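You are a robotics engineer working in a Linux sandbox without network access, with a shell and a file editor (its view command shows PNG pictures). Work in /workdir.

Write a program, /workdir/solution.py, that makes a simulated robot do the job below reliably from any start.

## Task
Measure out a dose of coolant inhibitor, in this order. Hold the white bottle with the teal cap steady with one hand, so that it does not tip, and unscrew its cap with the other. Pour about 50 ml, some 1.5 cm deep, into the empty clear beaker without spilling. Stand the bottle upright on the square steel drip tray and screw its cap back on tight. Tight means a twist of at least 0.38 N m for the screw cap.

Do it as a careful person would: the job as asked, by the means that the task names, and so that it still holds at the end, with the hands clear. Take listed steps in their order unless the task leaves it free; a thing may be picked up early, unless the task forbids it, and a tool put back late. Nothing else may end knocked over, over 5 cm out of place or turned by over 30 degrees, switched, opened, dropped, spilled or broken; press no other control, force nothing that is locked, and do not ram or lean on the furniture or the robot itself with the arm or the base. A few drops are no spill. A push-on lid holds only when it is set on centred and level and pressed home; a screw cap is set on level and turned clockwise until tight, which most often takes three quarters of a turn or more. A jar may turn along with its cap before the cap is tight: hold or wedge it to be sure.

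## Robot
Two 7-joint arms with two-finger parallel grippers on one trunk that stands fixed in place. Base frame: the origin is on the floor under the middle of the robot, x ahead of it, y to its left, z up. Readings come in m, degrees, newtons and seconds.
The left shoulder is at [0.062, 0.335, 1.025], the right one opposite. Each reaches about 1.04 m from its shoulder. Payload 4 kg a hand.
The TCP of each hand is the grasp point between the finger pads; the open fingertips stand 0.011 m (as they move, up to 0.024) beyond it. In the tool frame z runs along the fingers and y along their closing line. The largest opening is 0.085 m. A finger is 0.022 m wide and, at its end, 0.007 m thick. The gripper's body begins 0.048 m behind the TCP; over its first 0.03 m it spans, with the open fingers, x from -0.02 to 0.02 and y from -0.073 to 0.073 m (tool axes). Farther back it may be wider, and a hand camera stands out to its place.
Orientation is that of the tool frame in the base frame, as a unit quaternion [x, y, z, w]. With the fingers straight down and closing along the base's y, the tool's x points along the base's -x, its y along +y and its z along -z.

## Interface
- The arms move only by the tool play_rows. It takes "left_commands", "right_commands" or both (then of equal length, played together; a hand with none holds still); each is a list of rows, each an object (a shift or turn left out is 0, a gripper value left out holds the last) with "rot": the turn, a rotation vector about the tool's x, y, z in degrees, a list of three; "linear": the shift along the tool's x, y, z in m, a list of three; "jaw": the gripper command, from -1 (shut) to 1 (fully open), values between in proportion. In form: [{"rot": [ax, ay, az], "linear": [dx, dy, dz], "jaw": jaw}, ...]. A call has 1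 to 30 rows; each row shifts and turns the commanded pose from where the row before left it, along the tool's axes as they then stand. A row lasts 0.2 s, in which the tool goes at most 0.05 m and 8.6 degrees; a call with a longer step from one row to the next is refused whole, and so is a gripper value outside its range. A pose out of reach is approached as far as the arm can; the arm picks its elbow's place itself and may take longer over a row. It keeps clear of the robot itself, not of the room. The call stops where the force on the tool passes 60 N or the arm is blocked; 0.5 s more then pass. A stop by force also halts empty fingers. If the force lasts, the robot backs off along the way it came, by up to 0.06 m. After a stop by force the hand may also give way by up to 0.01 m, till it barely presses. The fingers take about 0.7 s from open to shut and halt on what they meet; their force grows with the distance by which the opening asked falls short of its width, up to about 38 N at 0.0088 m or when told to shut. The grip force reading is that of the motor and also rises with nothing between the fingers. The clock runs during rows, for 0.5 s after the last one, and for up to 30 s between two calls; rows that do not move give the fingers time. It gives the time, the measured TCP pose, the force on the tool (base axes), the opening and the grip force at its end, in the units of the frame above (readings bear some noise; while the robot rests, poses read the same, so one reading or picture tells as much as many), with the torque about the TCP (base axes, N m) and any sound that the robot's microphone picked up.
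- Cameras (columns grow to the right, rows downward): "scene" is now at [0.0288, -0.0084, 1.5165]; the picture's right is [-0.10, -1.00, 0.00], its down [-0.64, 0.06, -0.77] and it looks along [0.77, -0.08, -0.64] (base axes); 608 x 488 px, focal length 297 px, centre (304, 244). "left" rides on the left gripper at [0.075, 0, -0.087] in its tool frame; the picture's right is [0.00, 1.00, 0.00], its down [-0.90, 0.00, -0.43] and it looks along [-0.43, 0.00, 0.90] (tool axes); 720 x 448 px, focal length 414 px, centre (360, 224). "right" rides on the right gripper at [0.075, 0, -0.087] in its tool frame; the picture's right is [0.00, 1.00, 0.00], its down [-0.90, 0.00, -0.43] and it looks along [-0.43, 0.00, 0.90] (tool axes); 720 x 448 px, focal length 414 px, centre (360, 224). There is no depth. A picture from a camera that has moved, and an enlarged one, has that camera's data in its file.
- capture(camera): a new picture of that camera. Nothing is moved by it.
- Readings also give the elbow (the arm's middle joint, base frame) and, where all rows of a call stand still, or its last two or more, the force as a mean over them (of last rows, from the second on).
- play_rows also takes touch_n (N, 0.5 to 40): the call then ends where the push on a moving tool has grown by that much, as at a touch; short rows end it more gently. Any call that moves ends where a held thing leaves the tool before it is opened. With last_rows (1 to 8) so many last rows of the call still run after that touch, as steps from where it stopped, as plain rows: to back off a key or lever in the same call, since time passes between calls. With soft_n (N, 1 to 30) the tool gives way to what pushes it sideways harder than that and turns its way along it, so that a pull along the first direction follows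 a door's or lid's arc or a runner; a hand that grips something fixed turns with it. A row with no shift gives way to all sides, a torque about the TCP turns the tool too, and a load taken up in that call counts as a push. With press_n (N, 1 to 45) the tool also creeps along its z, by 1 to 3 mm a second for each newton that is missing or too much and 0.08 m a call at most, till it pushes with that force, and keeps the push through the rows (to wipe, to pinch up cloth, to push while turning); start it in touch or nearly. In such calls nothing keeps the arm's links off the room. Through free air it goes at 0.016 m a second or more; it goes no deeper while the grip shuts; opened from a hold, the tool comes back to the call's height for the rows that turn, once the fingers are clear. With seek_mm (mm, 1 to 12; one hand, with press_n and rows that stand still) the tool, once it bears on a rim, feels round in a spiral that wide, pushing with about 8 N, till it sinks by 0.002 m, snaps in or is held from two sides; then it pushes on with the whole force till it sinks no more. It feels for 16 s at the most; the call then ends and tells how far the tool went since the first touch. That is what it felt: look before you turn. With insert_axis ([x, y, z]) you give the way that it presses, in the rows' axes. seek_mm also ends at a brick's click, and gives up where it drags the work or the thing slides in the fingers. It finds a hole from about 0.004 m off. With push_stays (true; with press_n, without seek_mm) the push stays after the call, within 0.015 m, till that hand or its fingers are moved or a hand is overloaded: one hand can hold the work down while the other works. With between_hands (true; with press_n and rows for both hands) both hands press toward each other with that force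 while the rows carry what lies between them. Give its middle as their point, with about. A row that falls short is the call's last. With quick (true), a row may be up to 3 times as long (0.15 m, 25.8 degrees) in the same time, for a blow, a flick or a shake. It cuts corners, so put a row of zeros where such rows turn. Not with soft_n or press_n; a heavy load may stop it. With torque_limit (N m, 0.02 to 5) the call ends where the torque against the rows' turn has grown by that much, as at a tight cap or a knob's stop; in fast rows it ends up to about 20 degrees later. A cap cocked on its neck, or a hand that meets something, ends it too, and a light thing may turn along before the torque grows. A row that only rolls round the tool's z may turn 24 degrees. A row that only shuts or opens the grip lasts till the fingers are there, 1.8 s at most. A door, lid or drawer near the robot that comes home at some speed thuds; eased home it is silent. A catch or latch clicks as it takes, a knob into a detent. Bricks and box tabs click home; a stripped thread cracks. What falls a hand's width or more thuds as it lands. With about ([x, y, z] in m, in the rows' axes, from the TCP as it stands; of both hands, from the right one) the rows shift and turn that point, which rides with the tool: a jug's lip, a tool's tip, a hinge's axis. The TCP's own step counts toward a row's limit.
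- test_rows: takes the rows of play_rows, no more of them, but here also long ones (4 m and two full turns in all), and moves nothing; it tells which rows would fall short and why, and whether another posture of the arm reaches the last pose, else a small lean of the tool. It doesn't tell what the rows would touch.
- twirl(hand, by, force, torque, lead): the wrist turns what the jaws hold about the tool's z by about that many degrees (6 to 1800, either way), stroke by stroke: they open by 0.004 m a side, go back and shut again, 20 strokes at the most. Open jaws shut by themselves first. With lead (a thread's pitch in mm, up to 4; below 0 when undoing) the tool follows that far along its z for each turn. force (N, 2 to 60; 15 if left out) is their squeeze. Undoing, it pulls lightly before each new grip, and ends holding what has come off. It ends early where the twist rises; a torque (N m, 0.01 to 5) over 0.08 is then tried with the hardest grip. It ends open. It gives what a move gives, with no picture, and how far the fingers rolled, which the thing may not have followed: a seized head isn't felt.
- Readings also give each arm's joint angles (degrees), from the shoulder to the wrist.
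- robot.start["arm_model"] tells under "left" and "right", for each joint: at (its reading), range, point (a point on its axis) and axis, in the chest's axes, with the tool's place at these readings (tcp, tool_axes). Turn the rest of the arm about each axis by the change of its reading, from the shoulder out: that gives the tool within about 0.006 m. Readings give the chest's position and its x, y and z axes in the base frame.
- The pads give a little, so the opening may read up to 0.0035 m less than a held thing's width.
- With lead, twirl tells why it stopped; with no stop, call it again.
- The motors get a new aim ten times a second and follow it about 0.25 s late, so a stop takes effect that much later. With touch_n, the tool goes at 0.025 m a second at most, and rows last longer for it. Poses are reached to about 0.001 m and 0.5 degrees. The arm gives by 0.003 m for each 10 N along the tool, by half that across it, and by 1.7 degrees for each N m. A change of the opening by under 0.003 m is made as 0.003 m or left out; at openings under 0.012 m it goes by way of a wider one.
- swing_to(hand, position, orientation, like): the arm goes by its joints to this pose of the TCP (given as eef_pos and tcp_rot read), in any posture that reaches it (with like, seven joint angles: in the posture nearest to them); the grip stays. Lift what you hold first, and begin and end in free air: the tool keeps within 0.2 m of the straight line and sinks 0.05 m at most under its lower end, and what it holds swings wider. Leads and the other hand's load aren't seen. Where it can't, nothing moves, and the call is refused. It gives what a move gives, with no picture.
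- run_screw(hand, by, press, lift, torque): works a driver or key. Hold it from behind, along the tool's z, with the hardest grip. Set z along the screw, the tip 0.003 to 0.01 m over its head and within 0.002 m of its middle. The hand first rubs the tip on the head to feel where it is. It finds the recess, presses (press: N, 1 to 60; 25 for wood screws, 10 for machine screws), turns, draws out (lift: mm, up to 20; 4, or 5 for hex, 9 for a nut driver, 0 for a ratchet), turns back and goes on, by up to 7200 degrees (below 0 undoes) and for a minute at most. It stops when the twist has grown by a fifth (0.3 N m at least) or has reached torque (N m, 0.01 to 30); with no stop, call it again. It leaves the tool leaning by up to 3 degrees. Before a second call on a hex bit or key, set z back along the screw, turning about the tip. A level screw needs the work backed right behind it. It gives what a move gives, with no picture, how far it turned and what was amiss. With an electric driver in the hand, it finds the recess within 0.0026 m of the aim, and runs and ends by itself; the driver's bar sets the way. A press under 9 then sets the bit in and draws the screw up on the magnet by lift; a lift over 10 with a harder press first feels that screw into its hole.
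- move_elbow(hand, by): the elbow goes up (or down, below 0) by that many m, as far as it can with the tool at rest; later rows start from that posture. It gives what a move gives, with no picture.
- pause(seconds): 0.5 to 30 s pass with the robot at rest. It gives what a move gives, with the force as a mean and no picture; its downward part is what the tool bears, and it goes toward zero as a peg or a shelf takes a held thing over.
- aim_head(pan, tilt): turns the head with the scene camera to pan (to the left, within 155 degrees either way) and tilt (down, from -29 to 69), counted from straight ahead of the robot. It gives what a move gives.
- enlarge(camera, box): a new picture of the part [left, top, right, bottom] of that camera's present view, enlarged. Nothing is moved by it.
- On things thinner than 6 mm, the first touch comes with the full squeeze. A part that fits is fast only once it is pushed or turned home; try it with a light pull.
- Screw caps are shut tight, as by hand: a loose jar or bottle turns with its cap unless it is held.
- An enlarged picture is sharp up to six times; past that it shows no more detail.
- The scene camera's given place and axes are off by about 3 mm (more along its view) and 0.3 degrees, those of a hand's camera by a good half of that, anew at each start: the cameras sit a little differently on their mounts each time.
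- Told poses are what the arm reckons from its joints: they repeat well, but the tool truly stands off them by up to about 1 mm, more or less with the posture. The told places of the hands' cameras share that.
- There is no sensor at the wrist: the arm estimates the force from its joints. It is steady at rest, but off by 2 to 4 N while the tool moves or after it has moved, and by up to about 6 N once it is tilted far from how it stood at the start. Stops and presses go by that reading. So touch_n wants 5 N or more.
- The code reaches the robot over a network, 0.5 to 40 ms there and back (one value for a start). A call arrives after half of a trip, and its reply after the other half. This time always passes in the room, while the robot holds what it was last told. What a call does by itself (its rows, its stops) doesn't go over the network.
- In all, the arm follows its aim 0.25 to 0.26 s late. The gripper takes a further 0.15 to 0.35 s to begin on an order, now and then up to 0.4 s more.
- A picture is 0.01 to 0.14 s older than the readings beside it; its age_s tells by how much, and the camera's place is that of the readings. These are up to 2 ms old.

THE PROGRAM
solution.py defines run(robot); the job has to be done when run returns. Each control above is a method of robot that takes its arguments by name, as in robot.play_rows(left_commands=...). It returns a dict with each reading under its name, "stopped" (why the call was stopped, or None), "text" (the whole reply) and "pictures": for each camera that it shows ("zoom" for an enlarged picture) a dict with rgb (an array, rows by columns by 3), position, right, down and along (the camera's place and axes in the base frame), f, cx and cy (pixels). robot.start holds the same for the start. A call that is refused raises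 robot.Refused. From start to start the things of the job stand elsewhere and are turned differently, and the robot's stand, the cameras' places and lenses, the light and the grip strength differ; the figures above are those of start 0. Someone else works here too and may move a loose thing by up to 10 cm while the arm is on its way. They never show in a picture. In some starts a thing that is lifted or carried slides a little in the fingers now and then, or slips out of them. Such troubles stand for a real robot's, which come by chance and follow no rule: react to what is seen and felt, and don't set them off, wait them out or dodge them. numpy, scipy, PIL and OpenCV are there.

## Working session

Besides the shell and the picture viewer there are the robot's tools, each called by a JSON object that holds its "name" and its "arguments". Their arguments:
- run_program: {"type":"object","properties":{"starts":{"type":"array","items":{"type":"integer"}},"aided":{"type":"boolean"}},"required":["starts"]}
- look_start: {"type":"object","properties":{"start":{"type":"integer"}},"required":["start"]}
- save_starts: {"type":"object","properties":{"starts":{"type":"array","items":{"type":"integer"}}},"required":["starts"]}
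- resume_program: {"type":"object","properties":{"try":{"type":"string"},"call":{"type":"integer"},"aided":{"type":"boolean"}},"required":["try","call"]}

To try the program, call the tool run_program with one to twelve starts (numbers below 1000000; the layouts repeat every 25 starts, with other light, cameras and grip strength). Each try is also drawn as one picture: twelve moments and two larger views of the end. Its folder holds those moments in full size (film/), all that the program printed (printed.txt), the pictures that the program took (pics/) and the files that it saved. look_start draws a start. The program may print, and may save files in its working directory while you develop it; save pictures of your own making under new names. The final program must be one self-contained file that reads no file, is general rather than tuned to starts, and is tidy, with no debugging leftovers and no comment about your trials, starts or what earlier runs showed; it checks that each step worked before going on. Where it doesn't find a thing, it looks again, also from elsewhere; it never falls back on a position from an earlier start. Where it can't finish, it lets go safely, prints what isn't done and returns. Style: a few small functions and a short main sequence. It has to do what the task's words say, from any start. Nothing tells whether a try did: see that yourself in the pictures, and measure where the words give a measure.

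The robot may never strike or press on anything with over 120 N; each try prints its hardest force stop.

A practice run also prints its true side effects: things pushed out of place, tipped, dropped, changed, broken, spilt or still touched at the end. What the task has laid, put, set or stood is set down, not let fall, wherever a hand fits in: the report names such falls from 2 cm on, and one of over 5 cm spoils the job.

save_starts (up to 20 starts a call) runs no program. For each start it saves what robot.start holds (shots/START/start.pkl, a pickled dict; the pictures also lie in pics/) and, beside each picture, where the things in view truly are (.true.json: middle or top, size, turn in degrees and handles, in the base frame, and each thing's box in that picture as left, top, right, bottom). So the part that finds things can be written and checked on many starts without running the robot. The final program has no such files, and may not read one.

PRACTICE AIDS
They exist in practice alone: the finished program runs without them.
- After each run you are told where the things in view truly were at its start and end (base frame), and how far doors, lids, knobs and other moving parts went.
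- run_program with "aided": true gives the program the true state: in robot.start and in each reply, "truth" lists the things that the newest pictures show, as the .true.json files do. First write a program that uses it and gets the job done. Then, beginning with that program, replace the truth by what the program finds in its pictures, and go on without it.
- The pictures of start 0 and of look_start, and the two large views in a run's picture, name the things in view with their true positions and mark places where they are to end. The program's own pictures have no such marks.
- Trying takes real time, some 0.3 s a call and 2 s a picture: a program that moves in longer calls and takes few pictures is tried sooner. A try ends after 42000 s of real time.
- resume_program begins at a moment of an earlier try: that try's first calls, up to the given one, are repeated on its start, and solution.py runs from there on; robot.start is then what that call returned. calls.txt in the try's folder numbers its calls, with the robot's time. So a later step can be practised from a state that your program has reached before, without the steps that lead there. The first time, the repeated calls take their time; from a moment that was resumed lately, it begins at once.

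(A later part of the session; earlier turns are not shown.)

```bash
cd /workdir/runs; for d in $(ls -d * | tail -4); do echo $d $(stat -c %y $d/solution.py | cut -c12-19) $(stat -c %y $d/pics | cut -c12-19) $(stat -c %y $d/film | cut -c12-19); grep -v " pre " $d/log.txt | cut -c1-230; done
```

```text
010_start1 21:15:51 21:16:58 21:17:24
[   7] park t 5.2 left [0.45, 0.52, 1.2002] F [1.8, 0.4, 0.7] w 0.0851 0.0 q [-7, 0, 36, 86, -24, 76, 56]
[  21] park t 15.5 right [0.5801, -0.5597, 1.1499] F [5.8, 4.7, -1.5] w 0.0851 0.0 q [-64, 20, -16, 115, 79, -58, -44]
[  25] {'inhibitor bottle': ([0.669, -0.032, 0.945], -91.0), 'clean beaker': ([0.665, -0.196, 0.908], 174.0), 'picking bin': ([0.823, -0.3, 0.895], -90.0)}
[  25] az 30 0.030634734243791137
[  31] high t 20.9 right [0.5847, -0.0823, 1.0641] F [4.5, 5.4, -1.5] w 0.0851 0.0 q [-5, 28, -32, 135, 3, -58, 13]
[  46] grip t 27.9 inhibitor bottle [0.669, -0.032, 0.945] in hand [19.3  0.1 -3.1] tilt 0 w 0.0666 51.3
[  50] lift t 29.8 inhibitor bottle [0.67, -0.032, 1.06] in hand [19.5  0.3 -2.9] tilt 1 w 0.0666 51.6
[  58] carry t 32.8 inhibitor bottle [0.654, 0.25, 1.066] in hand [19.3  0.3 -3.2] tilt 0 w 0.0666 51.2
[  58] over t 32.8 right [0.6536, 0.25, 1.0464] F [3.2, 3.8, -2.7] w 0.0666 51.2 q [28, 49, -28, 88, -10, -35, 29]
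[  61] low t 34.1 inhibitor bottle [0.653, 0.25, 0.972] in hand [18.9 -0.3 -3.5] tilt 0 w 0.0666 51.6
[  64]    ! play_rows stopped in row 7 (right hand): the force on the tool changed by as much as was asked; the commanded pose now lies on the row's line, as far along as the tool got []
[  65] down t 36.1 inhibitor bottle [0.654, 0.25, 0.953] in hand [18.8  0.1 -3.3] tilt 0 w 0.0666 51.6
[  65] down t 36.1 right [0.654, 0.2501, 0.9339] F [5.2, 4.9, -1.1] w 0.0666 51.6 q [28, 62, -28, 89, -2, -48, 26]
[  65] {'inhibitor bottle': ([0.654, 0.25, 0.953], -76.0), 'clean beaker': ([0.665, -0.196, 0.908], 174.0), 'drip tray': ([0.682, 0.278, 0.869], -19.0)}
010_start11 21:15:52 21:16:59 21:17:25
[   8] park t 6.2 left [0.4499, 0.5197, 1.2001] F [1.5, -0.4, 2.4] w 0.0851 0.0 q [-30, 1, 13, 85, -24, 76, 55]
[  22] park t 16.2 right [0.5802, -0.5599, 1.1501] F [-3.6, 0.4, 1.8] w 0.0851 0.1 q [-64, 19, -16, 115, 79, -58, -44]
[  26] {'inhibitor bottle': ([0.813, 0.005, 0.945], -30.0), 'clean beaker': ([0.789, -0.14, 0.908], 161.0)}
[  26] az 15 0.024349476037463916
[  32] high t 21.4 right [0.7175, -0.0198, 1.0642] F [-4.5, 0.3, 2.7] w 0.0851 0.0 q [18, 37, -21, 107, -29, -51, 28]
[  45] grip t 27.6 inhibitor bottle [0.814, 0.005, 0.945] in hand [19.6  0.5 -2.1] tilt 0 w 0.0664 51.0
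[  50] lift t 29.4 inhibitor bottle [0.815, 0.006, 1.059] in hand [19.1  0.8 -1.4] tilt 1 w 0.0664 50.8
[  58] carry t 33.0 inhibitor bottle [0.748, 0.358, 1.066] in hand [19.1  0.4 -2.3] tilt 0 w 0.0664 51.1
[  58] over t 33.0 right [0.747, 0.3575, 1.0468] F [-4.4, 0.4, 0.3] w 0.0664 51.1 q [37, 65, -22, 48, -21, -13, 40]
[  62] low t 35.2 inhibitor bottle [0.749, 0.36, 0.969] in hand [19.8  0.7 -2.1] tilt 0 w 0.0664 50.9
[  66]    ! play_rows stopped in row 7 (right hand): the force on the tool changed by as much as was asked; the commanded pose now lies on the row's line, as far along as the tool got []
[  66] down t 37.2 inhibitor bottle [0.749, 0.359, 0.953] in hand [19.4  0.  -2.5] tilt 0 w 0.0664 50.8
[  66] down t 37.2 right [0.7484, 0.3585, 0.9335] F [-4.0, 1.5, 1.9] w 0.0664 50.8 q [35, 76, -30, 49, -7, -23, 35]
[  67] {'inhibitor bottle': ([0.749, 0.359, 0.953], 0.0), 'clean beaker': ([0.789, -0.14, 0.908], 161.0), 'drip tray': ([0.776, 0.387, 0.869], 112.0)}
010_start17 21:15:52 21:17:03 21:17:32
[   8] park t 6.2 left [0.4496, 0.5205, 1.1999] F [-0.2, 0.6, -1.2] w 0.0851 0.1 q [4, 0, 48, 86, -25, 76, 56]
[  22] park t 16.2 right [0.5804, -0.5601, 1.15] F [0.3, -1.0, -5.2] w 0.0851 0.0 q [-64, 19, -15, 115, 79, -58, -44]
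[  25] {'inhibitor bottle': ([0.619, 0.198, 0.945], 136.0), 'clean beaker': ([0.604, -0.262, 0.908], 114.0), 'drip tray': ([0.673, 0.482, 0.869], -133.0)}
[  25] az 60 0.13354888318650657
[  33] high t 22.8 right [0.5704, 0.1122, 1.0658] F [-0.2, -2.0, -2.6] w 0.0851 0.2 q [1, 39, -37, 113, 36, -41, 0]
[  49] grip t 30.7 inhibitor bottle [0.619, 0.198, 0.945] in hand [19.8  0.1 -3.8] tilt 0 w 0.0653 40.3
[  54] lift t 32.6 inhibitor bottle [0.619, 0.197, 1.06] in hand [19.4  0.4 -3.4] tilt 0 w 0.0653 40.7
[  60] carry t 35.4 inhibitor bottle [0.649, 0.451, 1.066] in hand [20.1 -0.4 -3.6] tilt 1 w 0.0653 40.5
[  60] over t 35.4 right [0.6493, 0.4508, 1.0456] F [0.1, -3.4, -5.2] w 0.0653 40.5 q [50, 64, -8, 46, -7, -10, 14]
[  65] low t 37.6 inhibitor bottle [0.649, 0.451, 0.977] in hand [20.5 -0.3 -3.6] tilt 1 w 0.0653 40.6
[  69]    ! play_rows stopped in row 9 (right hand): the force on the tool changed by as much as was asked; the commanded pose now lies on the row's line, as far along as the tool got []
[  70] down t 40.0 inhibitor bottle [0.649, 0.45, 0.953] in hand [19.9  0.3 -3.7] tilt 0 w 0.0653 40.5
[  70] down t 40.0 right [0.6491, 0.4505, 0.9328] F [-1.5, -0.8, -2.4] w 0.0653 40.5 q [49, 74, -10, 47, -2, -22, 12]
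[  70] {'inhibitor bottle': ([0.649, 0.45, 0.953], 129.0), 'clean beaker': ([0.604, -0.262, 0.908], 114.0), 'drip tray': ([0.673, 0.482, 0.869], -133.0)}
010_start8 21:15:51 21:16:57 21:17:22
[   7] park t 5.2 left [0.4496, 0.5199, 1.2] F [4.5, -1.2, -0.1] w 0.0851 0.0 q [-9, 0, 34, 86, -24, 76, 55]
[  20] park t 15.5 right [0.58, -0.5596, 1.1497] F [4.7, -2.3, 1.8] w 0.0851 0.1 q [-64, 19, -15, 116, 78, -58, -43]
[  24] {'inhibitor bottle': ([0.684, -0.185, 0.945], -56.0), 'clean beaker': ([0.582, -0.308, 0.908], 91.0), 'drip tray': ([0.652, 0.088, 0.869], 132.0)}
[  25] az -10 0.02934643894362561
[  30] high t 20.8 right [0.5853, -0.1683, 1.0652] F [3.6, -3.2, -2.2] w 0.0851 0.2 q [45, 25, 3, 130, -60, -65, 21]
[  46] grip t 28.2 inhibitor bottle [0.684, -0.187, 0.945] in hand [19.2  2.1 -3.4] tilt 0 w 0.0659 40.6
[  50] lift t 29.9 inhibitor bottle [0.684, -0.187, 1.059] in hand [19.2  1.4 -3.2] tilt 0 w 0.0659 39.9
[  56] carry t 32.8 inhibitor bottle [0.62, 0.064, 1.066] in hand [19.1  1.6 -3.6] tilt 0 w 0.0659 40.5
[  56] over t 32.8 right [0.6193, 0.0653, 1.0466] F [4.7, -2.1, 0.1] w 0.0659 40.5 q [32, 33, -4, 118, 0, -52, 3]
[  59] low t 34.3 inhibitor bottle [0.62, 0.063, 0.972] in hand [19.3  2.1 -3.8] tilt 0 w 0.0659 40.3
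[  63]    ! play_rows stopped in row 8 (right hand): the force on the tool changed by as much as was asked; the commanded pose now lies on the row's line, as far along as the tool got []
[  64] down t 36.4 inhibitor bottle [0.622, 0.063, 0.953] in hand [19.3  1.8 -3.5] tilt 0 w 0.0659 40.4
[  64] down t 36.4 right [0.6211, 0.0646, 0.9334] F [4.6, -1.3, 1.4] w 0.0659 40.4 q [32, 50, -4, 119, 1, -69, 3]
[  64] {'inhibitor bottle': ([0.622, 0.063, 0.953], -11.0), 'clean beaker': ([0.582, -0.308, 0.908], 91.0), 'drip tray': ([0.652, 0.088, 0.869], 132.0)}
```

{"name": "run_program", "arguments": {"starts": [25,2,3,4,5,6,7,9,10,12,13], "aided": true}}

```text
start 25: the program ran to its end; ended at 37 s after 28 calls; force stops 0; side effects: inhibitor bottle is still touched; picture: runs/011_start25/film.png
truly, at the start (base frame, m): inhibitor bottle middle [0.718, -0.195, 0.945], turned -144.0 degrees; clean beaker middle [0.711, -0.304, 0.908], turned -146.0 degrees; drip tray top [0.646, 0.204, 0.867], turned 15.0 degrees; drip tray middle [0.646, 0.204, 0.869], turned 15.0 degrees
truly, at the end (base frame, m): inhibitor bottle middle [0.617, 0.178, 0.953], turned -76.0 degrees; clean beaker middle [0.711, -0.304, 0.908], turned -146.0 degrees; drip tray top [0.646, 0.204, 0.867], turned 15.0 degrees; drip tray middle [0.646, 0.204, 0.869], turned 15.0 degrees; screw cap middle [0.617, 0.178, 1.033], turned -76.0 degrees; relay middle [0.9, 0.205, 0.887], turned -82.0 degrees; relay middle [0.9, 0.13, 0.887], turned -74.0 degrees; relay middle [0.9, 0.28, 0.887], turned -90.0 degrees; fuse middle [0.87, -0.062, 0.876], turned -90.0 degrees; power lead middle [0.88, 0.46, 0.868], turned -90.0 degrees; fuse middle [0.94, -0.062, 0.874], turned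 -90.0 degrees; relay tester power switch middle [1.034, 0.188, 0.912], turned to -0.0 degrees (shut 0.0, open 50.0); relay tester volts dial middle [1.037, 0.11, 0.92], turned to 0.0 degrees (shut 0.0, open 140.0); power lead middle [0.95, 0.46, 0.868], turned -90.0 degrees
truly, parts that move: fuse tester power switch turns from 0 (shut) to 50 (open) degrees: -0 at the start, -0 to -0 on the way, -0 at the end; fuse tester test button slides from 0 (shut) to 4 (open) mm: -0 at the start, -0 to -0 on the way, -0 at the end; relay tester volts dial turns from 0 (shut) to 140 (open) degrees: 0 at the start, 0 to 0 on the way, 0 at the end; relay tester power switch turns from 0 (shut) to 50 (open) degrees: -0 at the start, -0 to -0 on the way, -0 at the end

start 2: the program ran to its end; ended at 37 s after 28 calls; force stops 0; side effects: inhibitor bottle is still touched; picture: runs/011_start2/film.png
truly, at the start (base frame, m): inhibitor bottle middle [0.646, -0.027, 0.945], turned -105.0 degrees; clean beaker middle [0.702, -0.312, 0.908], turned -56.0 degrees; screw cap middle [0.646, -0.027, 1.025], turned -105.0 degrees
truly, at the end (base frame, m): inhibitor bottle middle [0.633, 0.311, 0.953], turned -102.0 degrees; clean beaker middle [0.702, -0.312, 0.908], turned -56.0 degrees; drip tray middle [0.66, 0.339, 0.869], turned -67.0 degrees; screw cap middle [0.633, 0.311, 1.033], turned -102.0 degrees; relay middle [0.9, 0.28, 0.887], turned -90.0 degrees; relay middle [0.9, 0.205, 0.887], turned -82.0 degrees; power lead middle [0.88, 0.46, 0.868], turned -90.0 degrees; relay middle [0.9, 0.13, 0.887], turned -74.0 degrees; power lead middle [0.95, 0.46, 0.868], turned -90.0 degrees; fuse middle [0.87, 0.034, 0.876], turned -90.0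 degrees; fuse middle [0.94, 0.034, 0.874], turned -90.0 degrees; relay tester power switch middle [1.034, 0.188, 0.912], turned to -0.0 degrees (shut 0.0, open 50.0)
truly, parts that move: relay tester test button slides from 0 (shut) to 4 (open) mm: -0 at the start, -0 to -0 on the way, -0 at the end; relay tester volts dial turns from 0 (shut) to 140 (open) degrees: 0 at the start, 0 to 0 on the way, 0 at the end; relay tester power switch turns from 0 (shut) to 50 (open) degrees: -0 at the start, -0 to -0 on the way, -0 at the end; fuse tester power switch turns from 0 (shut) to 50 (open) degrees: -0 at the start, -0 to -0 on the way, -0 at the end

start 3: the program ran to its end; ended at 37 s after 28 calls; force stops 0; side effects: inhibitor bottle is still touched; picture: runs/011_start3/film.png
truly, at the start (base frame, m): inhibitor bottle middle [0.765, -0.038, 0.945], turned 49.0 degrees; clean beaker middle [0.66, -0.249, 0.908], turned 11.0 degrees; drip tray top [0.774, 0.362, 0.867], turned -100.0 degrees
truly, at the end (base frame, m): inhibitor bottle middle [0.745, 0.335, 0.953], turned 65.0 degrees; clean beaker middle [0.66, -0.249, 0.908], turned 11.0 degrees; drip tray top [0.774, 0.362, 0.867], turned -100.0 degrees; drip tray middle [0.774, 0.362, 0.869], turned -100.0 degrees; screw cap middle [0.745, 0.335, 1.033], turned 65.0 degrees; relay middle [0.95, 0.28, 0.887], turned -90.0 degrees; power lead middle [0.93, 0.46, 0.868], turned -90.0 degrees; relay middle [0.95, 0.205, 0.887], turned -82.0 degrees; power lead middle [1.0, 0.46, 0.868], turned -90.0 degrees; relay middle [0.95, 0.13, 0.887], turned -74.0 degrees; fuse middle [0.874, 0.0, 0.876], turned -90.0 degrees; fuse middle [0.944, 0.0, 0.874], turned -90.0 degrees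; relay tester volts dial middle [1.087, 0.11, 0.92], turned to 0.0 degrees (shut 0.0, open 140.0); lug press ram middle [1.15, 0.46, 1.065], slid to -0.0 (shut 0.0, open 0.08)
truly, parts that move: relay tester test button slides from 0 (shut) to 4 (open) mm: -0 at the start, -0 to -0 on the way, -0 at the end; fuse tester power switch turns from 0 (shut) to 50 (open) degrees: -0 at the start, -0 to -0 on the way, -0 at the end; relay tester volts dial turns from 0 (shut) to 140 (open) degrees: 0 at the start, 0 to 0 on the way, 0 at the end; fuse tester test button slides from 0 (shut) to 4 (open) mm: -0 at the start, -0 to -0 on the way, -0 at the end; lug press ram slides from 0 (shut) to 80 (open) mm: -0 at the start, -0 to -0 on the way, -0 at the end

start 4: the program ran to its end; ended at 37 s after 28 calls; force stops 0; side effects: drip tray was pushed out of place; inhibitor bottle/cap is still touched; picture: runs/011_start4/film.png
truly, at the start (base frame, m): inhibitor bottle middle [0.656, 0.005, 0.945], turned 46.0 degrees; clean beaker middle [0.778, -0.108, 0.908], turned -144.0 degrees; drip tray top [0.74, 0.333, 0.867], turned 34.0 degrees; screw cap middle [0.656, 0.005, 1.025], turned 46.0 degrees
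truly, at the end (base frame, m): inhibitor bottle middle [0.717, 0.309, 0.948], turned 44.0 degrees; clean beaker middle [0.778, -0.108, 0.908], turned -144.0 degrees; drip tray top [0.798, 0.408, 0.867], turned 43.0 degrees; screw cap middle [0.724, 0.314, 1.028], turned 44.0 degrees; drip tray middle [0.798, 0.408, 0.869], turned 43.0 degrees; relay middle [0.95, 0.33, 0.887], turned -90.0 degrees; relay middle [0.95, 0.255, 0.887], turned -82.0 degrees; relay middle [0.95, 0.18, 0.887], turned -74.0 degrees; power lead middle [0.934, 0.514, 0.868], turned -86.0 degrees; power lead middle [1.0, 0.51, 0.868], turned -90.0 degrees; fuse middle [0.92, 0.017, 0.876], turned -90.0 degrees; relay tester power switch middle [1.084, 0.238, 0.912], turned to -0.0 degrees (shut 0.0, open 50.0); relay tester volts dial middle [1.087, 0.16, 0.92], turned to 0.0 degrees (shut 0.0, open 140.0); fuse middle [0.99, 0.017, 0.874], turned -90.0 degrees
truly, parts that move: relay tester test button slides from 0 (shut) to 4 (open) mm: -0 at the start, -0 to -0 on the way, -0 at the end; relay tester power switch turns from 0 (shut) to 50 (open) degrees: -0 at the start, -0 to -0 on the way, -0 at the end; relay tester volts dial turns from 0 (shut) to 140 (open) degrees: 0 at the start, 0 to 0 on the way, 0 at the end

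start 5: the program ran to its end; ended at 38 s after 28 calls; force stops 0; side effects: inhibitor bottle is still touched; picture: runs/011_start5/film.png
truly, at the start (base frame, m): inhibitor bottle middle [0.761, -0.105, 0.945], turned -154.0 degrees; clean beaker middle [0.71, -0.479, 0.908], turned 91.0 degrees; drip tray top [0.659, 0.185, 0.867], turned -46.0 degrees; screw cap middle [0.761, -0.105, 1.025], turned -154.0 degrees; drip tray middle [0.659, 0.185, 0.869], turned -46.0 degrees
truly, at the end (base frame, m): inhibitor bottle middle [0.63, 0.159, 0.953], turned -148.0 degrees; drip tray top [0.659, 0.185, 0.867], turned -46.0 degrees; drip tray middle [0.659, 0.185, 0.869], turned -46.0 degrees; screw cap middle [0.63, 0.159, 1.033], turned -148.0 degrees; relay middle [0.9, 0.13, 0.887], turned -74.0 degrees; relay middle [0.9, 0.205, 0.887], turned -82.0 degrees; relay middle [0.9, 0.28, 0.887], turned -90.0 degrees; fuse middle [0.87, -0.054, 0.876], turned -90.0 degrees; fuse middle [0.94, -0.054, 0.874], turned -90.0 degrees; power lead middle [0.88, 0.46, 0.868], turned -90.0 degrees; relay tester power switch middle [1.034, 0.188, 0.912], turned to -0.0 degrees (shut 0.0, open 50.0); relay tester volts dial middle [1.037, 0.11, 0.92], turned to 0.0 degrees (shut 0.0, open 140.0); power lead middle [0.95, 0.46, 0.868], turned -90.0 degrees
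truly, parts that move: fuse tester power switch turns from 0 (shut) to 50 (open) degrees: -0 at the start, -0 to -0 on the way, -0 at the end; fuse tester test button slides from 0 (shut) to 4 (open) mm: -0 at the start, -0 to -0 on the way, -0 at the end; relay tester test button slides from 0 (shut) to 4 (open) mm: -0 at the start, -0 to -0 on the way, -0 at the end; relay tester volts dial turns from 0 (shut) to 140 (open) degrees: 0 at the start, 0 to 0 on the way, 0 at the end; relay tester power switch turns from 0 (shut) to 50 (open) degrees: -0 at the start, -0 to -0 on the way, -0 at the end

start 6: the program ran to its end; ended at 35 s after 28 calls; force stops 0; side effects: inhibitor bottle is still touched; picture: runs/011_start6/film.png
truly, at the start (base frame, m): inhibitor bottle middle [0.741, -0.204, 0.945], turned 84.0 degrees; clean beaker middle [0.767, -0.401, 0.908], turned -95.0 degrees; drip tray top [0.676, 0.173, 0.867], turned -170.0 degrees; screw cap middle [0.741, -0.204, 1.025], turned 84.0 degrees
truly, at the end (base frame, m): inhibitor bottle middle [0.649, 0.148, 0.953], turned 93.0 degrees; clean beaker middle [0.767, -0.401, 0.908], turned -95.0 degrees; drip tray top [0.676, 0.173, 0.867], turned -170.0 degrees; screw cap middle [0.649, 0.148, 1.033], turned 93.0 degrees; drip tray middle [0.676, 0.173, 0.869], turned -170.0 degrees; relay middle [0.9, 0.155, 0.887], turned -82.0 degrees; relay middle [0.9, 0.08, 0.887], turned -74.0 degrees; relay middle [0.9, 0.23, 0.887], turned -90.0 degrees; fuse middle [0.87, -0.112, 0.876], turned -90.0 degrees; power lead middle [0.88, 0.41, 0.868], turned -90.0 degrees; relay tester power switch middle [1.034, 0.138, 0.912], turned to -0.0 degrees (shut 0.0, open 50.0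); relay tester volts dial middle [1.037, 0.06, 0.92], turned to 0.0 degrees (shut 0.0, open 140.0); fuse middle [0.94, -0.112, 0.874], turned -90.0 degrees; power lead middle [0.95, 0.41, 0.868], turned -90.0 degrees
truly, parts that move: fuse tester power switch turns from 0 (shut) to 50 (open) degrees: -0 at the start, -0 to -0 on the way, -0 at the end; fuse tester test button slides from 0 (shut) to 4 (open) mm: -0 at the start, -0 to -0 on the way, -0 at the end; relay tester volts dial turns from 0 (shut) to 140 (open) degrees: 0 at the start, 0 to 0 on the way, 0 at the end; relay tester power switch turns from 0 (shut) to 50 (open) degrees: -0 at the start, -0 to -0 on the way, -0 at the end

start 7: the program ran to its end; ended at 34 s after 28 calls; force stops 0; side effects: inhibitor bottle is still touched; picture: runs/011_start7/film.png
truly, at the start (base frame, m): inhibitor bottle middle [0.66, -0.143, 0.945], turned -85.0 degrees; clean beaker middle [0.767, -0.024, 0.908], turned -160.0 degrees; drip tray top [0.707, 0.169, 0.867], turned 121.0 degrees; screw cap middle [0.66, -0.143, 1.025], turned -85.0 degrees
truly, at the end (base frame, m): inhibitor bottle middle [0.68, 0.147, 0.953], turned -90.0 degrees; clean beaker middle [0.767, -0.024, 0.908], turned -160.0 degrees; drip tray top [0.707, 0.169, 0.867], turned 121.0 degrees; screw cap middle [0.68, 0.147, 1.033], turned -90.0 degrees; drip tray middle [0.707, 0.169, 0.869], turned 121.0 degrees; relay middle [0.95, 0.13, 0.887], turned -74.0 degrees; relay middle [0.95, 0.205, 0.887], turned -82.0 degrees; relay middle [0.95, 0.28, 0.887], turned -90.0 degrees; fuse middle [0.92, -0.031, 0.876], turned -90.0 degrees; fuse middle [0.99, -0.031, 0.874], turned -90.0 degrees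; relay tester power switch middle [1.084, 0.188, 0.912], turned to -0.0 degrees (shut 0.0, open 50.0); relay tester volts dial middle [1.087, 0.11, 0.92], turned to 0.0 degrees (shut 0.0, open 140.0); power lead middle [0.93, 0.46, 0.868], turned -90.0 degrees
truly, parts that move: fuse tester power switch turns from 0 (shut) to 50 (open) degrees: -0 at the start, -0 to -0 on the way, -0 at the end; relay tester volts dial turns from 0 (shut) to 140 (open) degrees: 0 at the start, 0 to 0 on the way, 0 at the end; relay tester power switch turns from 0 (shut) to 50 (open) degrees: -0 at the start, -0 to -0 on the way, -0 at the end; relay tester test button slides from 0 (shut) to 4 (open) mm: -0 at the start, -0 to -0 on the way, -0 at the end

start 9: the program ran to its end; ended at 35 s after 28 calls; force stops 0; side effects: inhibitor bottle is still touched; picture: runs/011_start9/film.png
truly, at the start (base frame, m): inhibitor bottle middle [0.825, 0.032, 0.945], turned -174.0 degrees; clean beaker middle [0.733, -0.325, 0.908], turned -10.0 degrees; drip tray top [0.699, 0.237, 0.867], turned -167.0 degrees
truly, at the end (base frame, m): inhibitor bottle middle [0.668, 0.21, 0.954], turned -164.0 degrees; clean beaker middle [0.733, -0.325, 0.908], turned -10.0 degrees; drip tray top [0.699, 0.237, 0.867], turned -167.0 degrees; drip tray middle [0.699, 0.237, 0.869], turned -167.0 degrees; screw cap middle [0.666, 0.208, 1.034], turned -164.0 degrees; relay middle [0.95, 0.18, 0.887], turned -74.0 degrees; relay middle [0.95, 0.255, 0.887], turned -82.0 degrees; relay middle [0.95, 0.33, 0.887], turned -90.0 degrees; fuse middle [0.92, 0.0, 0.876], turned -90.0 degrees; fuse middle [0.99, 0.0, 0.874], turned -90.0 degrees; power lead middle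 [0.93, 0.51, 0.868], turned -90.0 degrees; relay tester power switch middle [1.084, 0.238, 0.912], turned to -0.0 degrees (shut 0.0, open 50.0); relay tester volts dial middle [1.087, 0.16, 0.92], turned to 0.0 degrees (shut 0.0, open 140.0)
truly, parts that move: fuse tester power switch turns from 0 (shut) to 50 (open) degrees: -0 at the start, -0 to -0 on the way, -0 at the end; relay tester volts dial turns from 0 (shut) to 140 (open) degrees: 0 at the start, 0 to 0 on the way, 0 at the end; fuse tester test button slides from 0 (shut) to 4 (open) mm: -0 at the start, -0 to -0 on the way, -0 at the end; relay tester test button slides from 0 (shut) to 4 (open) mm: -0 at the start, -0 to -0 on the way, -0 at the end; relay tester power switch turns from 0 (shut) to 50 (open) degrees: -0 at the start, -0 to -0 on the way, -0 at the end

start 10: the program ran to its end; ended at 38 s after 28 calls; force stops 0; side effects: inhibitor bottle is still touched; picture: runs/011_start10/film.png
truly, at the start (base frame, m): inhibitor bottle middle [0.758, -0.074, 0.945], turned -13.0 degrees; clean beaker middle [0.634, -0.321, 0.908], turned -81.0 degrees; drip tray top [0.709, 0.302, 0.867], turned -16.0 degrees; screw cap middle [0.758, -0.074, 1.025], turned -13.0 degrees
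truly, at the end (base frame, m): inhibitor bottle middle [0.679, 0.274, 0.955], turned -7.0 degrees; clean beaker middle [0.634, -0.321, 0.908], turned -81.0 degrees; drip tray top [0.709, 0.302, 0.867], turned -16.0 degrees; drip tray middle [0.709, 0.302, 0.869], turned -16.0 degrees; screw cap middle [0.676, 0.27, 1.035], turned -7.0 degrees; relay middle [0.95, 0.28, 0.887], turned -90.0 degrees; relay middle [0.95, 0.205, 0.887], turned -82.0 degrees; relay middle [0.95, 0.13, 0.887], turned -74.0 degrees; power lead middle [0.93, 0.46, 0.868], turned -90.0 degrees; fuse middle [0.886, 0.0, 0.876], turned -90.0 degrees; power lead middle [1.0, 0.46, 0.868], turned -90.0 degrees; fuse middle [0.956, 0.0, 0.874], turned -90.0 degrees; relay tester volts dial middle [1.087, 0.11, 0.92], turned to 0.0 degrees (shut 0.0, open 140.0)
truly, parts that move: fuse tester power switch turns from 0 (shut) to 50 (open) degrees: -0 at the start, -0 to -0 on the way, -0 at the end; relay tester test button slides from 0 (shut) to 4 (open) mm: -0 at the start, -0 to -0 on the way, -0 at the end; relay tester volts dial turns from 0 (shut) to 140 (open) degrees: 0 at the start, 0 to 0 on the way, 0 at the end; fuse tester test button slides from 0 (shut) to 4 (open) mm: -0 at the start, -0 to -0 on the way, -0 at the end

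start 12: the program ran to its end; ended at 34 s after 28 calls; force stops 0; side effects: inhibitor bottle is still touched; picture: runs/011_start12/film.png
truly, at the start (base frame, m): inhibitor bottle middle [0.752, -0.122, 0.945], turned 6.0 degrees; clean beaker middle [0.871, -0.066, 0.908], turned -141.0 degrees; drip tray top [0.79, 0.182, 0.867], turned 113.0 degrees; screw cap middle [0.752, -0.122, 1.025], turned 6.0 degrees
truly, at the end (base frame, m): inhibitor bottle middle [0.758, 0.16, 0.953], turned 11.0 degrees; clean beaker middle [0.871, -0.066, 0.908], turned -141.0 degrees; drip tray top [0.79, 0.182, 0.867], turned 113.0 degrees; drip tray middle [0.79, 0.182, 0.869], turned 113.0 degrees; screw cap middle [0.758, 0.16, 1.033], turned 11.0 degrees; relay middle [1.0, 0.13, 0.887], turned -74.0 degrees; relay middle [1.0, 0.205, 0.887], turned -82.0 degrees; relay middle [1.0, 0.28, 0.887], turned -90.0 degrees; fuse middle [0.97, -0.052, 0.876], turned -90.0 degrees; fuse middle [1.04, -0.052, 0.874], turned -90.0 degrees; relay tester power switch middle [1.134, 0.188, 0.912], turned to -0.0 degrees (shut 0.0, open 50.0); power lead middle [0.98, 0.46, 0.868], turned -90.0 degrees; relay tester volts dial middle [1.137, 0.11, 0.92], turned to 0.0 degrees (shut 0.0, open 140.0); power lead middle [1.05, 0.46, 0.868], turned -90.0 degrees
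truly, parts that move: fuse tester power switch turns from 0 (shut) to 50 (open) degrees: -0 at the start, -0 to -0 on the way, -0 at the end; fuse tester test button slides from 0 (shut) to 4 (open) mm: -0 at the start, -0 to -0 on the way, -0 at the end; relay tester volts dial turns from 0 (shut) to 140 (open) degrees: 0 at the start, 0 to 0 on the way, 0 at the end; relay tester power switch turns from 0 (shut) to 50 (open) degrees: -0 at the start, -0 to -0 on the way, -0 at the end; relay tester test button slides from 0 (shut) to 4 (open) mm: -0 at the start, -0 to -0 on the way, -0 at the end

start 13: the program ran to its end; ended at 34 s after 28 calls; force stops 0; side effects: inhibitor bottle is still touched; picture: runs/011_start13/film.png
truly, at the start (base frame, m): inhibitor bottle middle [0.708, 0.03, 0.945], turned -85.0 degrees; clean beaker middle [0.715, -0.139, 0.908], turned -69.0 degrees; drip tray top [0.761, 0.27, 0.867], turned -32.0 degrees; screw cap middle [0.708, 0.03, 1.025], turned -85.0 degrees
truly, at the end (base frame, m): inhibitor bottle middle [0.732, 0.245, 0.953], turned -87.0 degrees; clean beaker middle [0.715, -0.139, 0.908], turned -69.0 degrees; drip tray top [0.761, 0.27, 0.867], turned -32.0 degrees; drip tray middle [0.761, 0.27, 0.869], turned -32.0 degrees; screw cap middle [0.731, 0.244, 1.033], turned -87.0 degrees; relay middle [1.0, 0.28, 0.887], turned -90.0 degrees; relay middle [1.0, 0.205, 0.887], turned -82.0 degrees; relay middle [1.0, 0.13, 0.887], turned -74.0 degrees; fuse middle [0.892, 0.0, 0.876], turned -90.0 degrees; power lead middle [0.98, 0.46, 0.868], turned -90.0 degrees; fuse middle [0.962, 0.0, 0.874], turned -90.0 degrees; power lead middle [1.05, 0.46, 0.868], turned -90.0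 degrees; relay tester volts dial middle [1.137, 0.11, 0.92], turned to 0.0 degrees (shut 0.0, open 140.0)
truly, parts that move: relay tester test button slides from 0 (shut) to 4 (open) mm: -0 at the start, -0 to -0 on the way, -0 at the end; relay tester volts dial turns from 0 (shut) to 140 (open) degrees: 0 at the start, 0 to 0 on the way, 0 at the end; relay tester power switch turns from 0 (shut) to 50 (open) degrees: -0 at the start, -0 to -0 on the way, -0 at the end
```

{"name": "run_program", "arguments": {"starts": [14,15,16,18,19,20,21,22,23,24], "aided": true}}

```text
start 14: the program crashed; ended at 28 s after 21 calls; force stops 0; side effects: inhibitor bottle is still touched; picture: runs/012_start14/film.png
truly, at the start (base frame, m): inhibitor bottle middle [0.718, -0.165, 0.945], turned 15.0 degrees; clean beaker middle [0.708, -0.384, 0.908], turned 27.0 degrees; drip tray top [0.769, 0.285, 0.867], turned -110.0 degrees; screw cap middle [0.718, -0.165, 1.025], turned 15.0 degrees
truly, at the end (base frame, m): inhibitor bottle middle [0.718, -0.165, 1.059], turned 15.0 degrees; clean beaker middle [0.708, -0.384, 0.908], turned 27.0 degrees; drip tray top [0.769, 0.285, 0.867], turned -110.0 degrees; screw cap middle [0.718, -0.165, 1.139], turned 15.0 degrees; fuse middle [0.88, -0.05, 0.876], turned -90.0 degrees; picking bin middle [0.92, -0.23, 0.895], turned -90.0 degrees; fuse middle [0.95, -0.05, 0.874], turned -90.0 degrees; picking bin middle [0.92, -0.4, 0.895], turned -90.0 degrees; relay middle [0.95, 0.08, 0.887], turned -74.0 degrees; fuse tester power switch middle [1.084, -0.295, 0.91], turned to -0.0 degrees (shut 0.0, open 50.0); relay middle [0.95, 0.155, 0.887], turned -82.0 degrees; fuse tester test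 button middle [1.091, -0.376, 0.918], slid to -0.0 (shut 0.0, open 0.004); relay tester volts dial middle [1.087, 0.06, 0.92], turned to 0.0 degrees (shut 0.0, open 140.0)
truly, parts that move: fuse tester power switch turns from 0 (shut) to 50 (open) degrees: -0 at the start, -0 to -0 on the way, -0 at the end; fuse tester test button slides from 0 (shut) to 4 (open) mm: -0 at the start, -0 to -0 on the way, -0 at the end; relay tester volts dial turns from 0 (shut) to 140 (open) degrees: 0 at the start, 0 to 0 on the way, 0 at the end
Traceback (most recent call last):
  File "solution.py", line 184, in run
    t=foot_of('drip tray')+UP*TRAY_FLOOR; az=bearing(t[:2]-SHOULDER['right']); t=t-0.04*heading(az)
      ~~~~~~~^^^^^^^^^^^^^
  File "solution.py", line 159, in foot_of
    t=TRUTH[n]; return np.array([t['centre'][0],t['centre'][1],t['foot_top_z'][0]])
      ~~~~~^^^
KeyError: 'drip tray'

start 15: the program ran to its end; ended at 36 s after 28 calls; force stops 0; side effects: inhibitor bottle is still touched; picture: runs/012_start15/film.png
truly, at the start (base frame, m): inhibitor bottle middle [0.784, -0.059, 0.945], turned -59.0 degrees; clean beaker middle [0.669, -0.382, 0.908], turned -73.0 degrees; drip tray top [0.771, 0.3, 0.867], turned -173.0 degrees; screw cap middle [0.784, -0.059, 1.025], turned -59.0 degrees
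truly, at the end (base frame, m): inhibitor bottle middle [0.742, 0.274, 0.953], turned -52.0 degrees; clean beaker middle [0.669, -0.382, 0.908], turned -73.0 degrees; drip tray top [0.771, 0.3, 0.867], turned -173.0 degrees; drip tray middle [0.771, 0.3, 0.869], turned -173.0 degrees; screw cap middle [0.742, 0.274, 1.033], turned -52.0 degrees; relay middle [0.95, 0.23, 0.887], turned -90.0 degrees; power lead middle [0.93, 0.41, 0.868], turned -90.0 degrees; relay middle [0.95, 0.155, 0.887], turned -82.0 degrees; relay middle [0.95, 0.08, 0.887], turned -74.0 degrees; power lead middle [1.0, 0.41, 0.868], turned -90.0 degrees; fuse middle [0.872, -0.05, 0.876], turned -90.0 degrees; fuse middle [0.942, -0.05, 0.874], turned -90.0 degrees; relay tester volts dial middle [1.087, 0.06, 0.92], turned to 0.0 degrees (shut 0.0, open 140.0)
truly, parts that move: relay tester volts dial turns from 0 (shut) to 140 (open) degrees: 0 at the start, 0 to 0 on the way, 0 at the end; fuse tester power switch turns from 0 (shut) to 50 (open) degrees: -0 at the start, -0 to -0 on the way, -0 at the end; relay tester test button slides from 0 (shut) to 4 (open) mm: -0 at the start, -0 to -0 on the way, -0 at the end; fuse tester test button slides from 0 (shut) to 4 (open) mm: -0 at the start, -0 to -0 on the way, -0 at the end; lug press ram slides from 0 (shut) to 80 (open) mm: -0 at the start, -0 to -0 on the way, -0 at the end

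start 16: the program ran to its end; ended at 37 s after 28 calls; force stops 0; side effects: inhibitor bottle is still touched; picture: runs/012_start16/film.png
truly, at the start (base frame, m): inhibitor bottle middle [0.649, 0.076, 0.945], turned -93.0 degrees; clean beaker middle [0.715, -0.207, 0.908], turned 143.0 degrees; screw cap middle [0.649, 0.076, 1.025], turned -93.0 degrees
truly, at the end (base frame, m): inhibitor bottle middle [0.702, 0.369, 0.953], turned -95.0 degrees; clean beaker middle [0.715, -0.207, 0.908], turned 143.0 degrees; drip tray middle [0.728, 0.398, 0.869], turned -71.0 degrees; screw cap middle [0.702, 0.369, 1.033], turned -95.0 degrees; power lead middle [0.93, 0.46, 0.868], turned -90.0 degrees; relay middle [0.95, 0.28, 0.887], turned -90.0 degrees; relay middle [0.95, 0.205, 0.887], turned -82.0 degrees; power lead middle [1.0, 0.46, 0.868], turned -90.0 degrees; relay middle [0.95, 0.13, 0.887], turned -74.0 degrees; fuse middle [0.92, 0.05, 0.876], turned -90.0 degrees; relay tester power switch middle [1.084, 0.188, 0.912], turned to -0.0 degrees (shut 0.0, open 50.0); fuse middle [0.99, 0.05, 0.874], turned -90.0 degrees
truly, parts that move: relay tester volts dial turns from 0 (shut) to 140 (open) degrees: 0 at the start, 0 to 0 on the way, 0 at the end; relay tester power switch turns from 0 (shut) to 50 (open) degrees: -0 at the start, -0 to -0 on the way, -0 at the end

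start 18: the program ran to its end; ended at 37 s after 28 calls; force stops 0; side effects: inhibitor bottle is still touched; picture: runs/012_start18/film.png
truly, at the start (base frame, m): inhibitor bottle middle [0.708, -0.103, 0.945], turned -77.0 degrees; clean beaker middle [0.712, -0.215, 0.908], turned 104.0 degrees; drip tray top [0.648, 0.206, 0.867], turned -52.0 degrees; screw cap middle [0.708, -0.103, 1.025], turned -77.0 degrees
truly, at the end (base frame, m): inhibitor bottle middle [0.619, 0.179, 0.953], turned -10.0 degrees; clean beaker middle [0.712, -0.215, 0.908], turned 104.0 degrees; drip tray top [0.648, 0.206, 0.867], turned -52.0 degrees; drip tray middle [0.648, 0.206, 0.869], turned -52.0 degrees; screw cap middle [0.619, 0.179, 1.033], turned -10.0 degrees; relay middle [0.9, 0.18, 0.887], turned -74.0 degrees; relay middle [0.9, 0.255, 0.887], turned -82.0 degrees; fuse middle [0.87, -0.003, 0.876], turned -90.0 degrees; relay middle [0.9, 0.33, 0.887], turned -90.0 degrees; fuse middle [0.94, -0.003, 0.874], turned -90.0 degrees; relay tester volts dial middle [1.037, 0.16, 0.92], turned to 0.0 degrees (shut 0.0, open 140.0); relay tester power switch middle [1.034, 0.238, 0.912], turned to -0.0 degrees (shut 0.0, open 50.0); power lead middle [0.88, 0.51, 0.868], turned -90.0 degrees; relay tester test button middle [1.042, 0.082, 0.92], slid to -0.0 (shut 0.0, open 0.004)
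truly, parts that move: fuse tester power switch turns from 0 (shut) to 50 (open) degrees: -0 at the start, -0 to -0 on the way, -0 at the end; relay tester test button slides from 0 (shut) to 4 (open) mm: -0 at the start, -0 to -0 on the way, -0 at the end; fuse tester test button slides from 0 (shut) to 4 (open) mm: -0 at the start, -0 to -0 on the way, -0 at the end; relay tester volts dial turns from 0 (shut) to 140 (open) degrees: 0 at the start, 0 to 0 on the way, 0 at the end; relay tester power switch turns from 0 (shut) to 50 (open) degrees: -0 at the start, -0 to -0 on the way, -0 at the end

start 19: the program ran to its end; ended at 36 s after 28 calls; force stops 0; side effects: inhibitor bottle is still touched; picture: runs/012_start19/film.png
truly, at the start (base frame, m): inhibitor bottle middle [0.609, -0.022, 0.945], turned -20.0 degrees; clean beaker middle [0.642, -0.21, 0.908], turned 165.0 degrees; drip tray top [0.664, 0.149, 0.867], turned 171.0 degrees; screw cap middle [0.609, -0.022, 1.025], turned -20.0 degrees; drip tray middle [0.664, 0.149, 0.869], turned 171.0 degrees
truly, at the end (base frame, m): inhibitor bottle middle [0.633, 0.124, 0.953], turned -27.0 degrees; clean beaker middle [0.642, -0.21, 0.908], turned 165.0 degrees; drip tray top [0.664, 0.149, 0.867], turned 171.0 degrees; drip tray middle [0.664, 0.149, 0.869], turned 171.0 degrees; screw cap middle [0.633, 0.124, 1.033], turned -27.0 degrees; relay middle [0.9, 0.13, 0.887], turned -74.0 degrees; relay middle [0.9, 0.205, 0.887], turned -82.0 degrees; fuse middle [0.87, -0.039, 0.876], turned -90.0 degrees; relay middle [0.9, 0.28, 0.887], turned -90.0 degrees; fuse middle [0.94, -0.039, 0.874], turned -90.0 degrees; relay tester volts dial middle [1.037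, 0.11, 0.92], turned to 0.0 degrees (shut 0.0, open 140.0); relay tester power switch middle [1.034, 0.188, 0.912], turned to -0.0 degrees (shut 0.0, open 50.0); power lead middle [0.88, 0.46, 0.868], turned -90.0 degrees
truly, parts that move: relay tester test button slides from 0 (shut) to 4 (open) mm: -0 at the start, -0 to -0 on the way, -0 at the end; relay tester volts dial turns from 0 (shut) to 140 (open) degrees: 0 at the start, 0 to 0 on the way, 0 at the end; relay tester power switch turns from 0 (shut) to 50 (open) degrees: -0 at the start, -0 to -0 on the way, -0 at the end

start 20: the program ran to its end; ended at 37 s after 28 calls; force stops 0; side effects: inhibitor bottle is still touched; picture: runs/012_start20/film.png
truly, at the start (base frame, m): inhibitor bottle middle [0.756, 0.174, 0.945], turned 171.0 degrees; clean beaker middle [0.742, 0.004, 0.908], turned -131.0 degrees; drip tray top [0.642, 0.377, 0.867], turned 172.0 degrees
truly, at the end (base frame, m): inhibitor bottle middle [0.615, 0.344, 0.953], turned -172.0 degrees; clean beaker middle [0.742, 0.004, 0.908], turned -131.0 degrees; drip tray top [0.642, 0.377, 0.867], turned 172.0 degrees; drip tray middle [0.642, 0.377, 0.869], turned 172.0 degrees; screw cap middle [0.615, 0.344, 1.034], turned -172.0 degrees; relay middle [0.9, 0.28, 0.887], turned -90.0 degrees; power lead middle [0.88, 0.46, 0.868], turned -90.0 degrees; relay middle [0.9, 0.205, 0.887], turned -82.0 degrees; power lead middle [0.95, 0.46, 0.868], turned -90.0 degrees; relay middle [0.9, 0.13, 0.887], turned -74.0 degrees; fuse middle [0.87, 0.032, 0.876], turned -90.0 degrees; relay tester power switch middle [1.034, 0.188, 0.912], turned to -0.0 degrees (shut 0.0, open 50.0)
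truly, parts that move: relay tester volts dial turns from 0 (shut) to 140 (open) degrees: 0 at the start, 0 to 0 on the way, 0 at the end; relay tester power switch turns from 0 (shut) to 50 (open) degrees: -0 at the start, -0 to -0 on the way, -0 at the end; relay tester test button slides from 0 (shut) to 4 (open) mm: -0 at the start, -0 to -0 on the way, -0 at the end; lug press ram slides from 0 (shut) to 80 (open) mm: -0 at the start, -0 to -0 on the way, -0 at the end

start 21: the program ran to its end; ended at 36 s after 28 calls; force stops 0; side effects: inhibitor bottle is still touched; picture: runs/012_start21/film.png
truly, at the start (base frame, m): inhibitor bottle middle [0.755, -0.035, 0.945], turned -45.0 degrees; clean beaker middle [0.687, -0.234, 0.908], turned -84.0 degrees; drip tray top [0.774, 0.295, 0.867], turned -70.0 degrees; screw cap middle [0.755, -0.035, 1.025], turned -45.0 degrees
truly, at the end (base frame, m): inhibitor bottle middle [0.744, 0.268, 0.954], turned -35.0 degrees; clean beaker middle [0.687, -0.234, 0.908], turned -84.0 degrees; drip tray top [0.774, 0.295, 0.867], turned -70.0 degrees; drip tray middle [0.774, 0.295, 0.869], turned -70.0 degrees; screw cap middle [0.741, 0.266, 1.034], turned -35.0 degrees; relay middle [0.95, 0.28, 0.887], turned -90.0 degrees; relay middle [0.95, 0.205, 0.887], turned -82.0 degrees; relay middle [0.95, 0.13, 0.887], turned -74.0 degrees; power lead middle [0.93, 0.46, 0.868], turned -90.0 degrees; fuse middle [0.92, 0.032, 0.876], turned -90.0 degrees; power lead middle [1.0, 0.46, 0.868], turned -90.0 degrees; fuse middle [0.99, 0.032, 0.874], turned -90.0 degrees; relay tester power switch middle [1.084, 0.188, 0.912], turned to -0.0 degrees (shut 0.0, open 50.0); relay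 tester volts dial middle [1.087, 0.11, 0.92], turned to 0.0 degrees (shut 0.0, open 140.0)
truly, parts that move: relay tester test button slides from 0 (shut) to 4 (open) mm: -0 at the start, -0 to -0 on the way, -0 at the end; fuse tester power switch turns from 0 (shut) to 50 (open) degrees: -0 at the start, -0 to -0 on the way, -0 at the end; relay tester volts dial turns from 0 (shut) to 140 (open) degrees: 0 at the start, 0 to 0 on the way, 0 at the end; fuse tester test button slides from 0 (shut) to 4 (open) mm: -0 at the start, -0 to -0 on the way, -0 at the end; lug press ram slides from 0 (shut) to 80 (open) mm: -0 at the start, -0 to -0 on the way, -0 at the end; relay tester power switch turns from 0 (shut) to 50 (open) degrees: -0 at the start, -0 to -0 on the way, -0 at the end

start 22: the program ran to its end; ended at 37 s after 28 calls; force stops 0; side effects: inhibitor bottle is still touched; picture: runs/012_start22/film.png
truly, at the start (base frame, m): inhibitor bottle middle [0.65, -0.198, 0.945], turned 134.0 degrees; clean beaker middle [0.719, -0.492, 0.908], turned -81.0 degrees; drip tray top [0.687, 0.129, 0.867], turned 66.0 degrees; screw cap middle [0.65, -0.198, 1.025], turned 134.0 degrees; drip tray middle [0.687, 0.129, 0.869], turned 66.0 degrees
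truly, at the end (base frame, m): inhibitor bottle middle [0.655, 0.105, 0.953], turned 140.0 degrees; clean beaker middle [0.719, -0.492, 0.908], turned -81.0 degrees; drip tray top [0.687, 0.129, 0.867], turned 66.0 degrees; drip tray middle [0.687, 0.129, 0.869], turned 66.0 degrees; screw cap middle [0.656, 0.105, 1.033], turned 140.0 degrees; relay middle [0.9, 0.08, 0.887], turned -74.0 degrees; relay middle [0.9, 0.155, 0.887], turned -82.0 degrees; relay middle [0.9, 0.23, 0.887], turned -90.0 degrees; fuse middle [0.87, -0.094, 0.876], turned -90.0 degrees; fuse middle [0.94, -0.094, 0.874], turned -90.0 degrees; relay tester power switch middle [1.034, 0.138, 0.912], turned to -0.0 degrees (shut 0.0, open 50.0); power lead middle [0.88, 0.41, 0.868], turned -90.0 degrees; relay tester volts dial middle [1.037, 0.06, 0.92], turned to 0.0 degrees (shut 0.0, open 140.0); power lead middle [0.95, 0.41, 0.868], turned -90.0 degrees
truly, parts that move: fuse tester power switch turns from 0 (shut) to 50 (open) degrees: -0 at the start, -0 to -0 on the way, -0 at the end; fuse tester test button slides from 0 (shut) to 4 (open) mm: -0 at the start, -0 to -0 on the way, -0 at the end; relay tester volts dial turns from 0 (shut) to 140 (open) degrees: 0 at the start, 0 to 0 on the way, 0 at the end; relay tester power switch turns from 0 (shut) to 50 (open) degrees: -0 at the start, -0 to -0 on the way, -0 at the end; relay tester test button slides from 0 (shut) to 4 (open) mm: -0 at the start, -0 to -0 on the way, -0 at the end

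start 23: the program ran to its end; ended at 37 s after 28 calls; force stops 0; side effects: inhibitor bottle is still touched; picture: runs/012_start23/film.png
truly, at the start (base frame, m): inhibitor bottle middle [0.834, 0.05, 0.945], turned 132.0 degrees; clean beaker middle [0.794, -0.327, 0.908], turned 14.0 degrees; drip tray top [0.744, 0.37, 0.867], turned 18.0 degrees
truly, at the end (base frame, m): inhibitor bottle middle [0.717, 0.341, 0.953], turned 137.0 degrees; clean beaker middle [0.794, -0.327, 0.908], turned 14.0 degrees; drip tray top [0.744, 0.37, 0.867], turned 18.0 degrees; drip tray middle [0.744, 0.37, 0.869], turned 18.0 degrees; screw cap middle [0.717, 0.341, 1.033], turned 137.0 degrees; relay middle [0.95, 0.28, 0.887], turned -90.0 degrees; power lead middle [0.93, 0.46, 0.868], turned -90.0 degrees; relay middle [0.95, 0.205, 0.887], turned -82.0 degrees; power lead middle [1.0, 0.46, 0.868], turned -90.0 degrees; relay middle [0.95, 0.13, 0.887], turned -74.0 degrees; fuse middle [0.92, 0.034, 0.876], turned -90.0 degrees; fuse middle [0.99, 0.034, 0.874], turned -90.0 degrees; relay tester volts dial middle [1.087, 0.11, 0.92], turned to 0.0 degrees (shut 0.0, open 140.0)
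truly, parts that move: relay tester volts dial turns from 0 (shut) to 140 (open) degrees: 0 at the start, 0 to 0 on the way, 0 at the end; fuse tester power switch turns from 0 (shut) to 50 (open) degrees: -0 at the start, -0 to -0 on the way, -0 at the end; relay tester test button slides from 0 (shut) to 4 (open) mm: -0 at the start, -0 to -0 on the way, -0 at the end; relay tester power switch turns from 0 (shut) to 50 (open) degrees: -0 at the start, -0 to -0 on the way, -0 at the end; lug press ram slides from 0 (shut) to 80 (open) mm: -0 at the start, -0 to -0 on the way, -0 at the end

start 24: the program ran to its end; ended at 37 s after 28 calls; force stops 0; side effects: inhibitor bottle is still touched; picture: runs/012_start24/film.png
truly, at the start (base frame, m): inhibitor bottle middle [0.85, 0.011, 0.945], turned 173.0 degrees; clean beaker middle [0.771, -0.364, 0.908], turned 38.0 degrees; drip tray top [0.747, 0.282, 0.867], turned 65.0 degrees
truly, at the end (base frame, m): inhibitor bottle middle [0.719, 0.255, 0.953], turned 174.0 degrees; clean beaker middle [0.771, -0.364, 0.908], turned 38.0 degrees; drip tray top [0.747, 0.282, 0.867], turned 65.0 degrees; drip tray middle [0.747, 0.282, 0.869], turned 65.0 degrees; screw cap middle [0.719, 0.255, 1.033], turned 174.0 degrees; relay middle [0.95, 0.28, 0.887], turned -90.0 degrees; relay middle [0.95, 0.205, 0.887], turned -82.0 degrees; relay middle [0.95, 0.13, 0.887], turned -74.0 degrees; power lead middle [0.93, 0.46, 0.868], turned -90.0 degrees; power lead middle [1.0, 0.46, 0.868], turned -90.0 degrees; fuse middle [0.92, -0.031, 0.876], turned -90.0 degrees; relay tester volts dial middle [1.087, 0.11, 0.92], turned to 0.0 degrees (shut 0.0, open 140.0); fuse middle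 [0.99, -0.031, 0.874], turned -90.0 degrees
truly, parts that move: relay tester volts dial turns from 0 (shut) to 140 (open) degrees: 0 at the start, 0 to 0 on the way, 0 at the end; fuse tester power switch turns from 0 (shut) to 50 (open) degrees: -0 at the start, -0 to -0 on the way, -0 at the end; fuse tester test button slides from 0 (shut) to 4 (open) mm: -0 at the start, -0 to -0 on the way, -0 at the end; relay tester test button slides from 0 (shut) to 4 (open) mm: -0 at the start, -0 to -0 on the way, -0 at the end; relay tester power switch turns from 0 (shut) to 50 (open) degrees: -0 at the start, -0 to -0 on the way, -0 at the end
```

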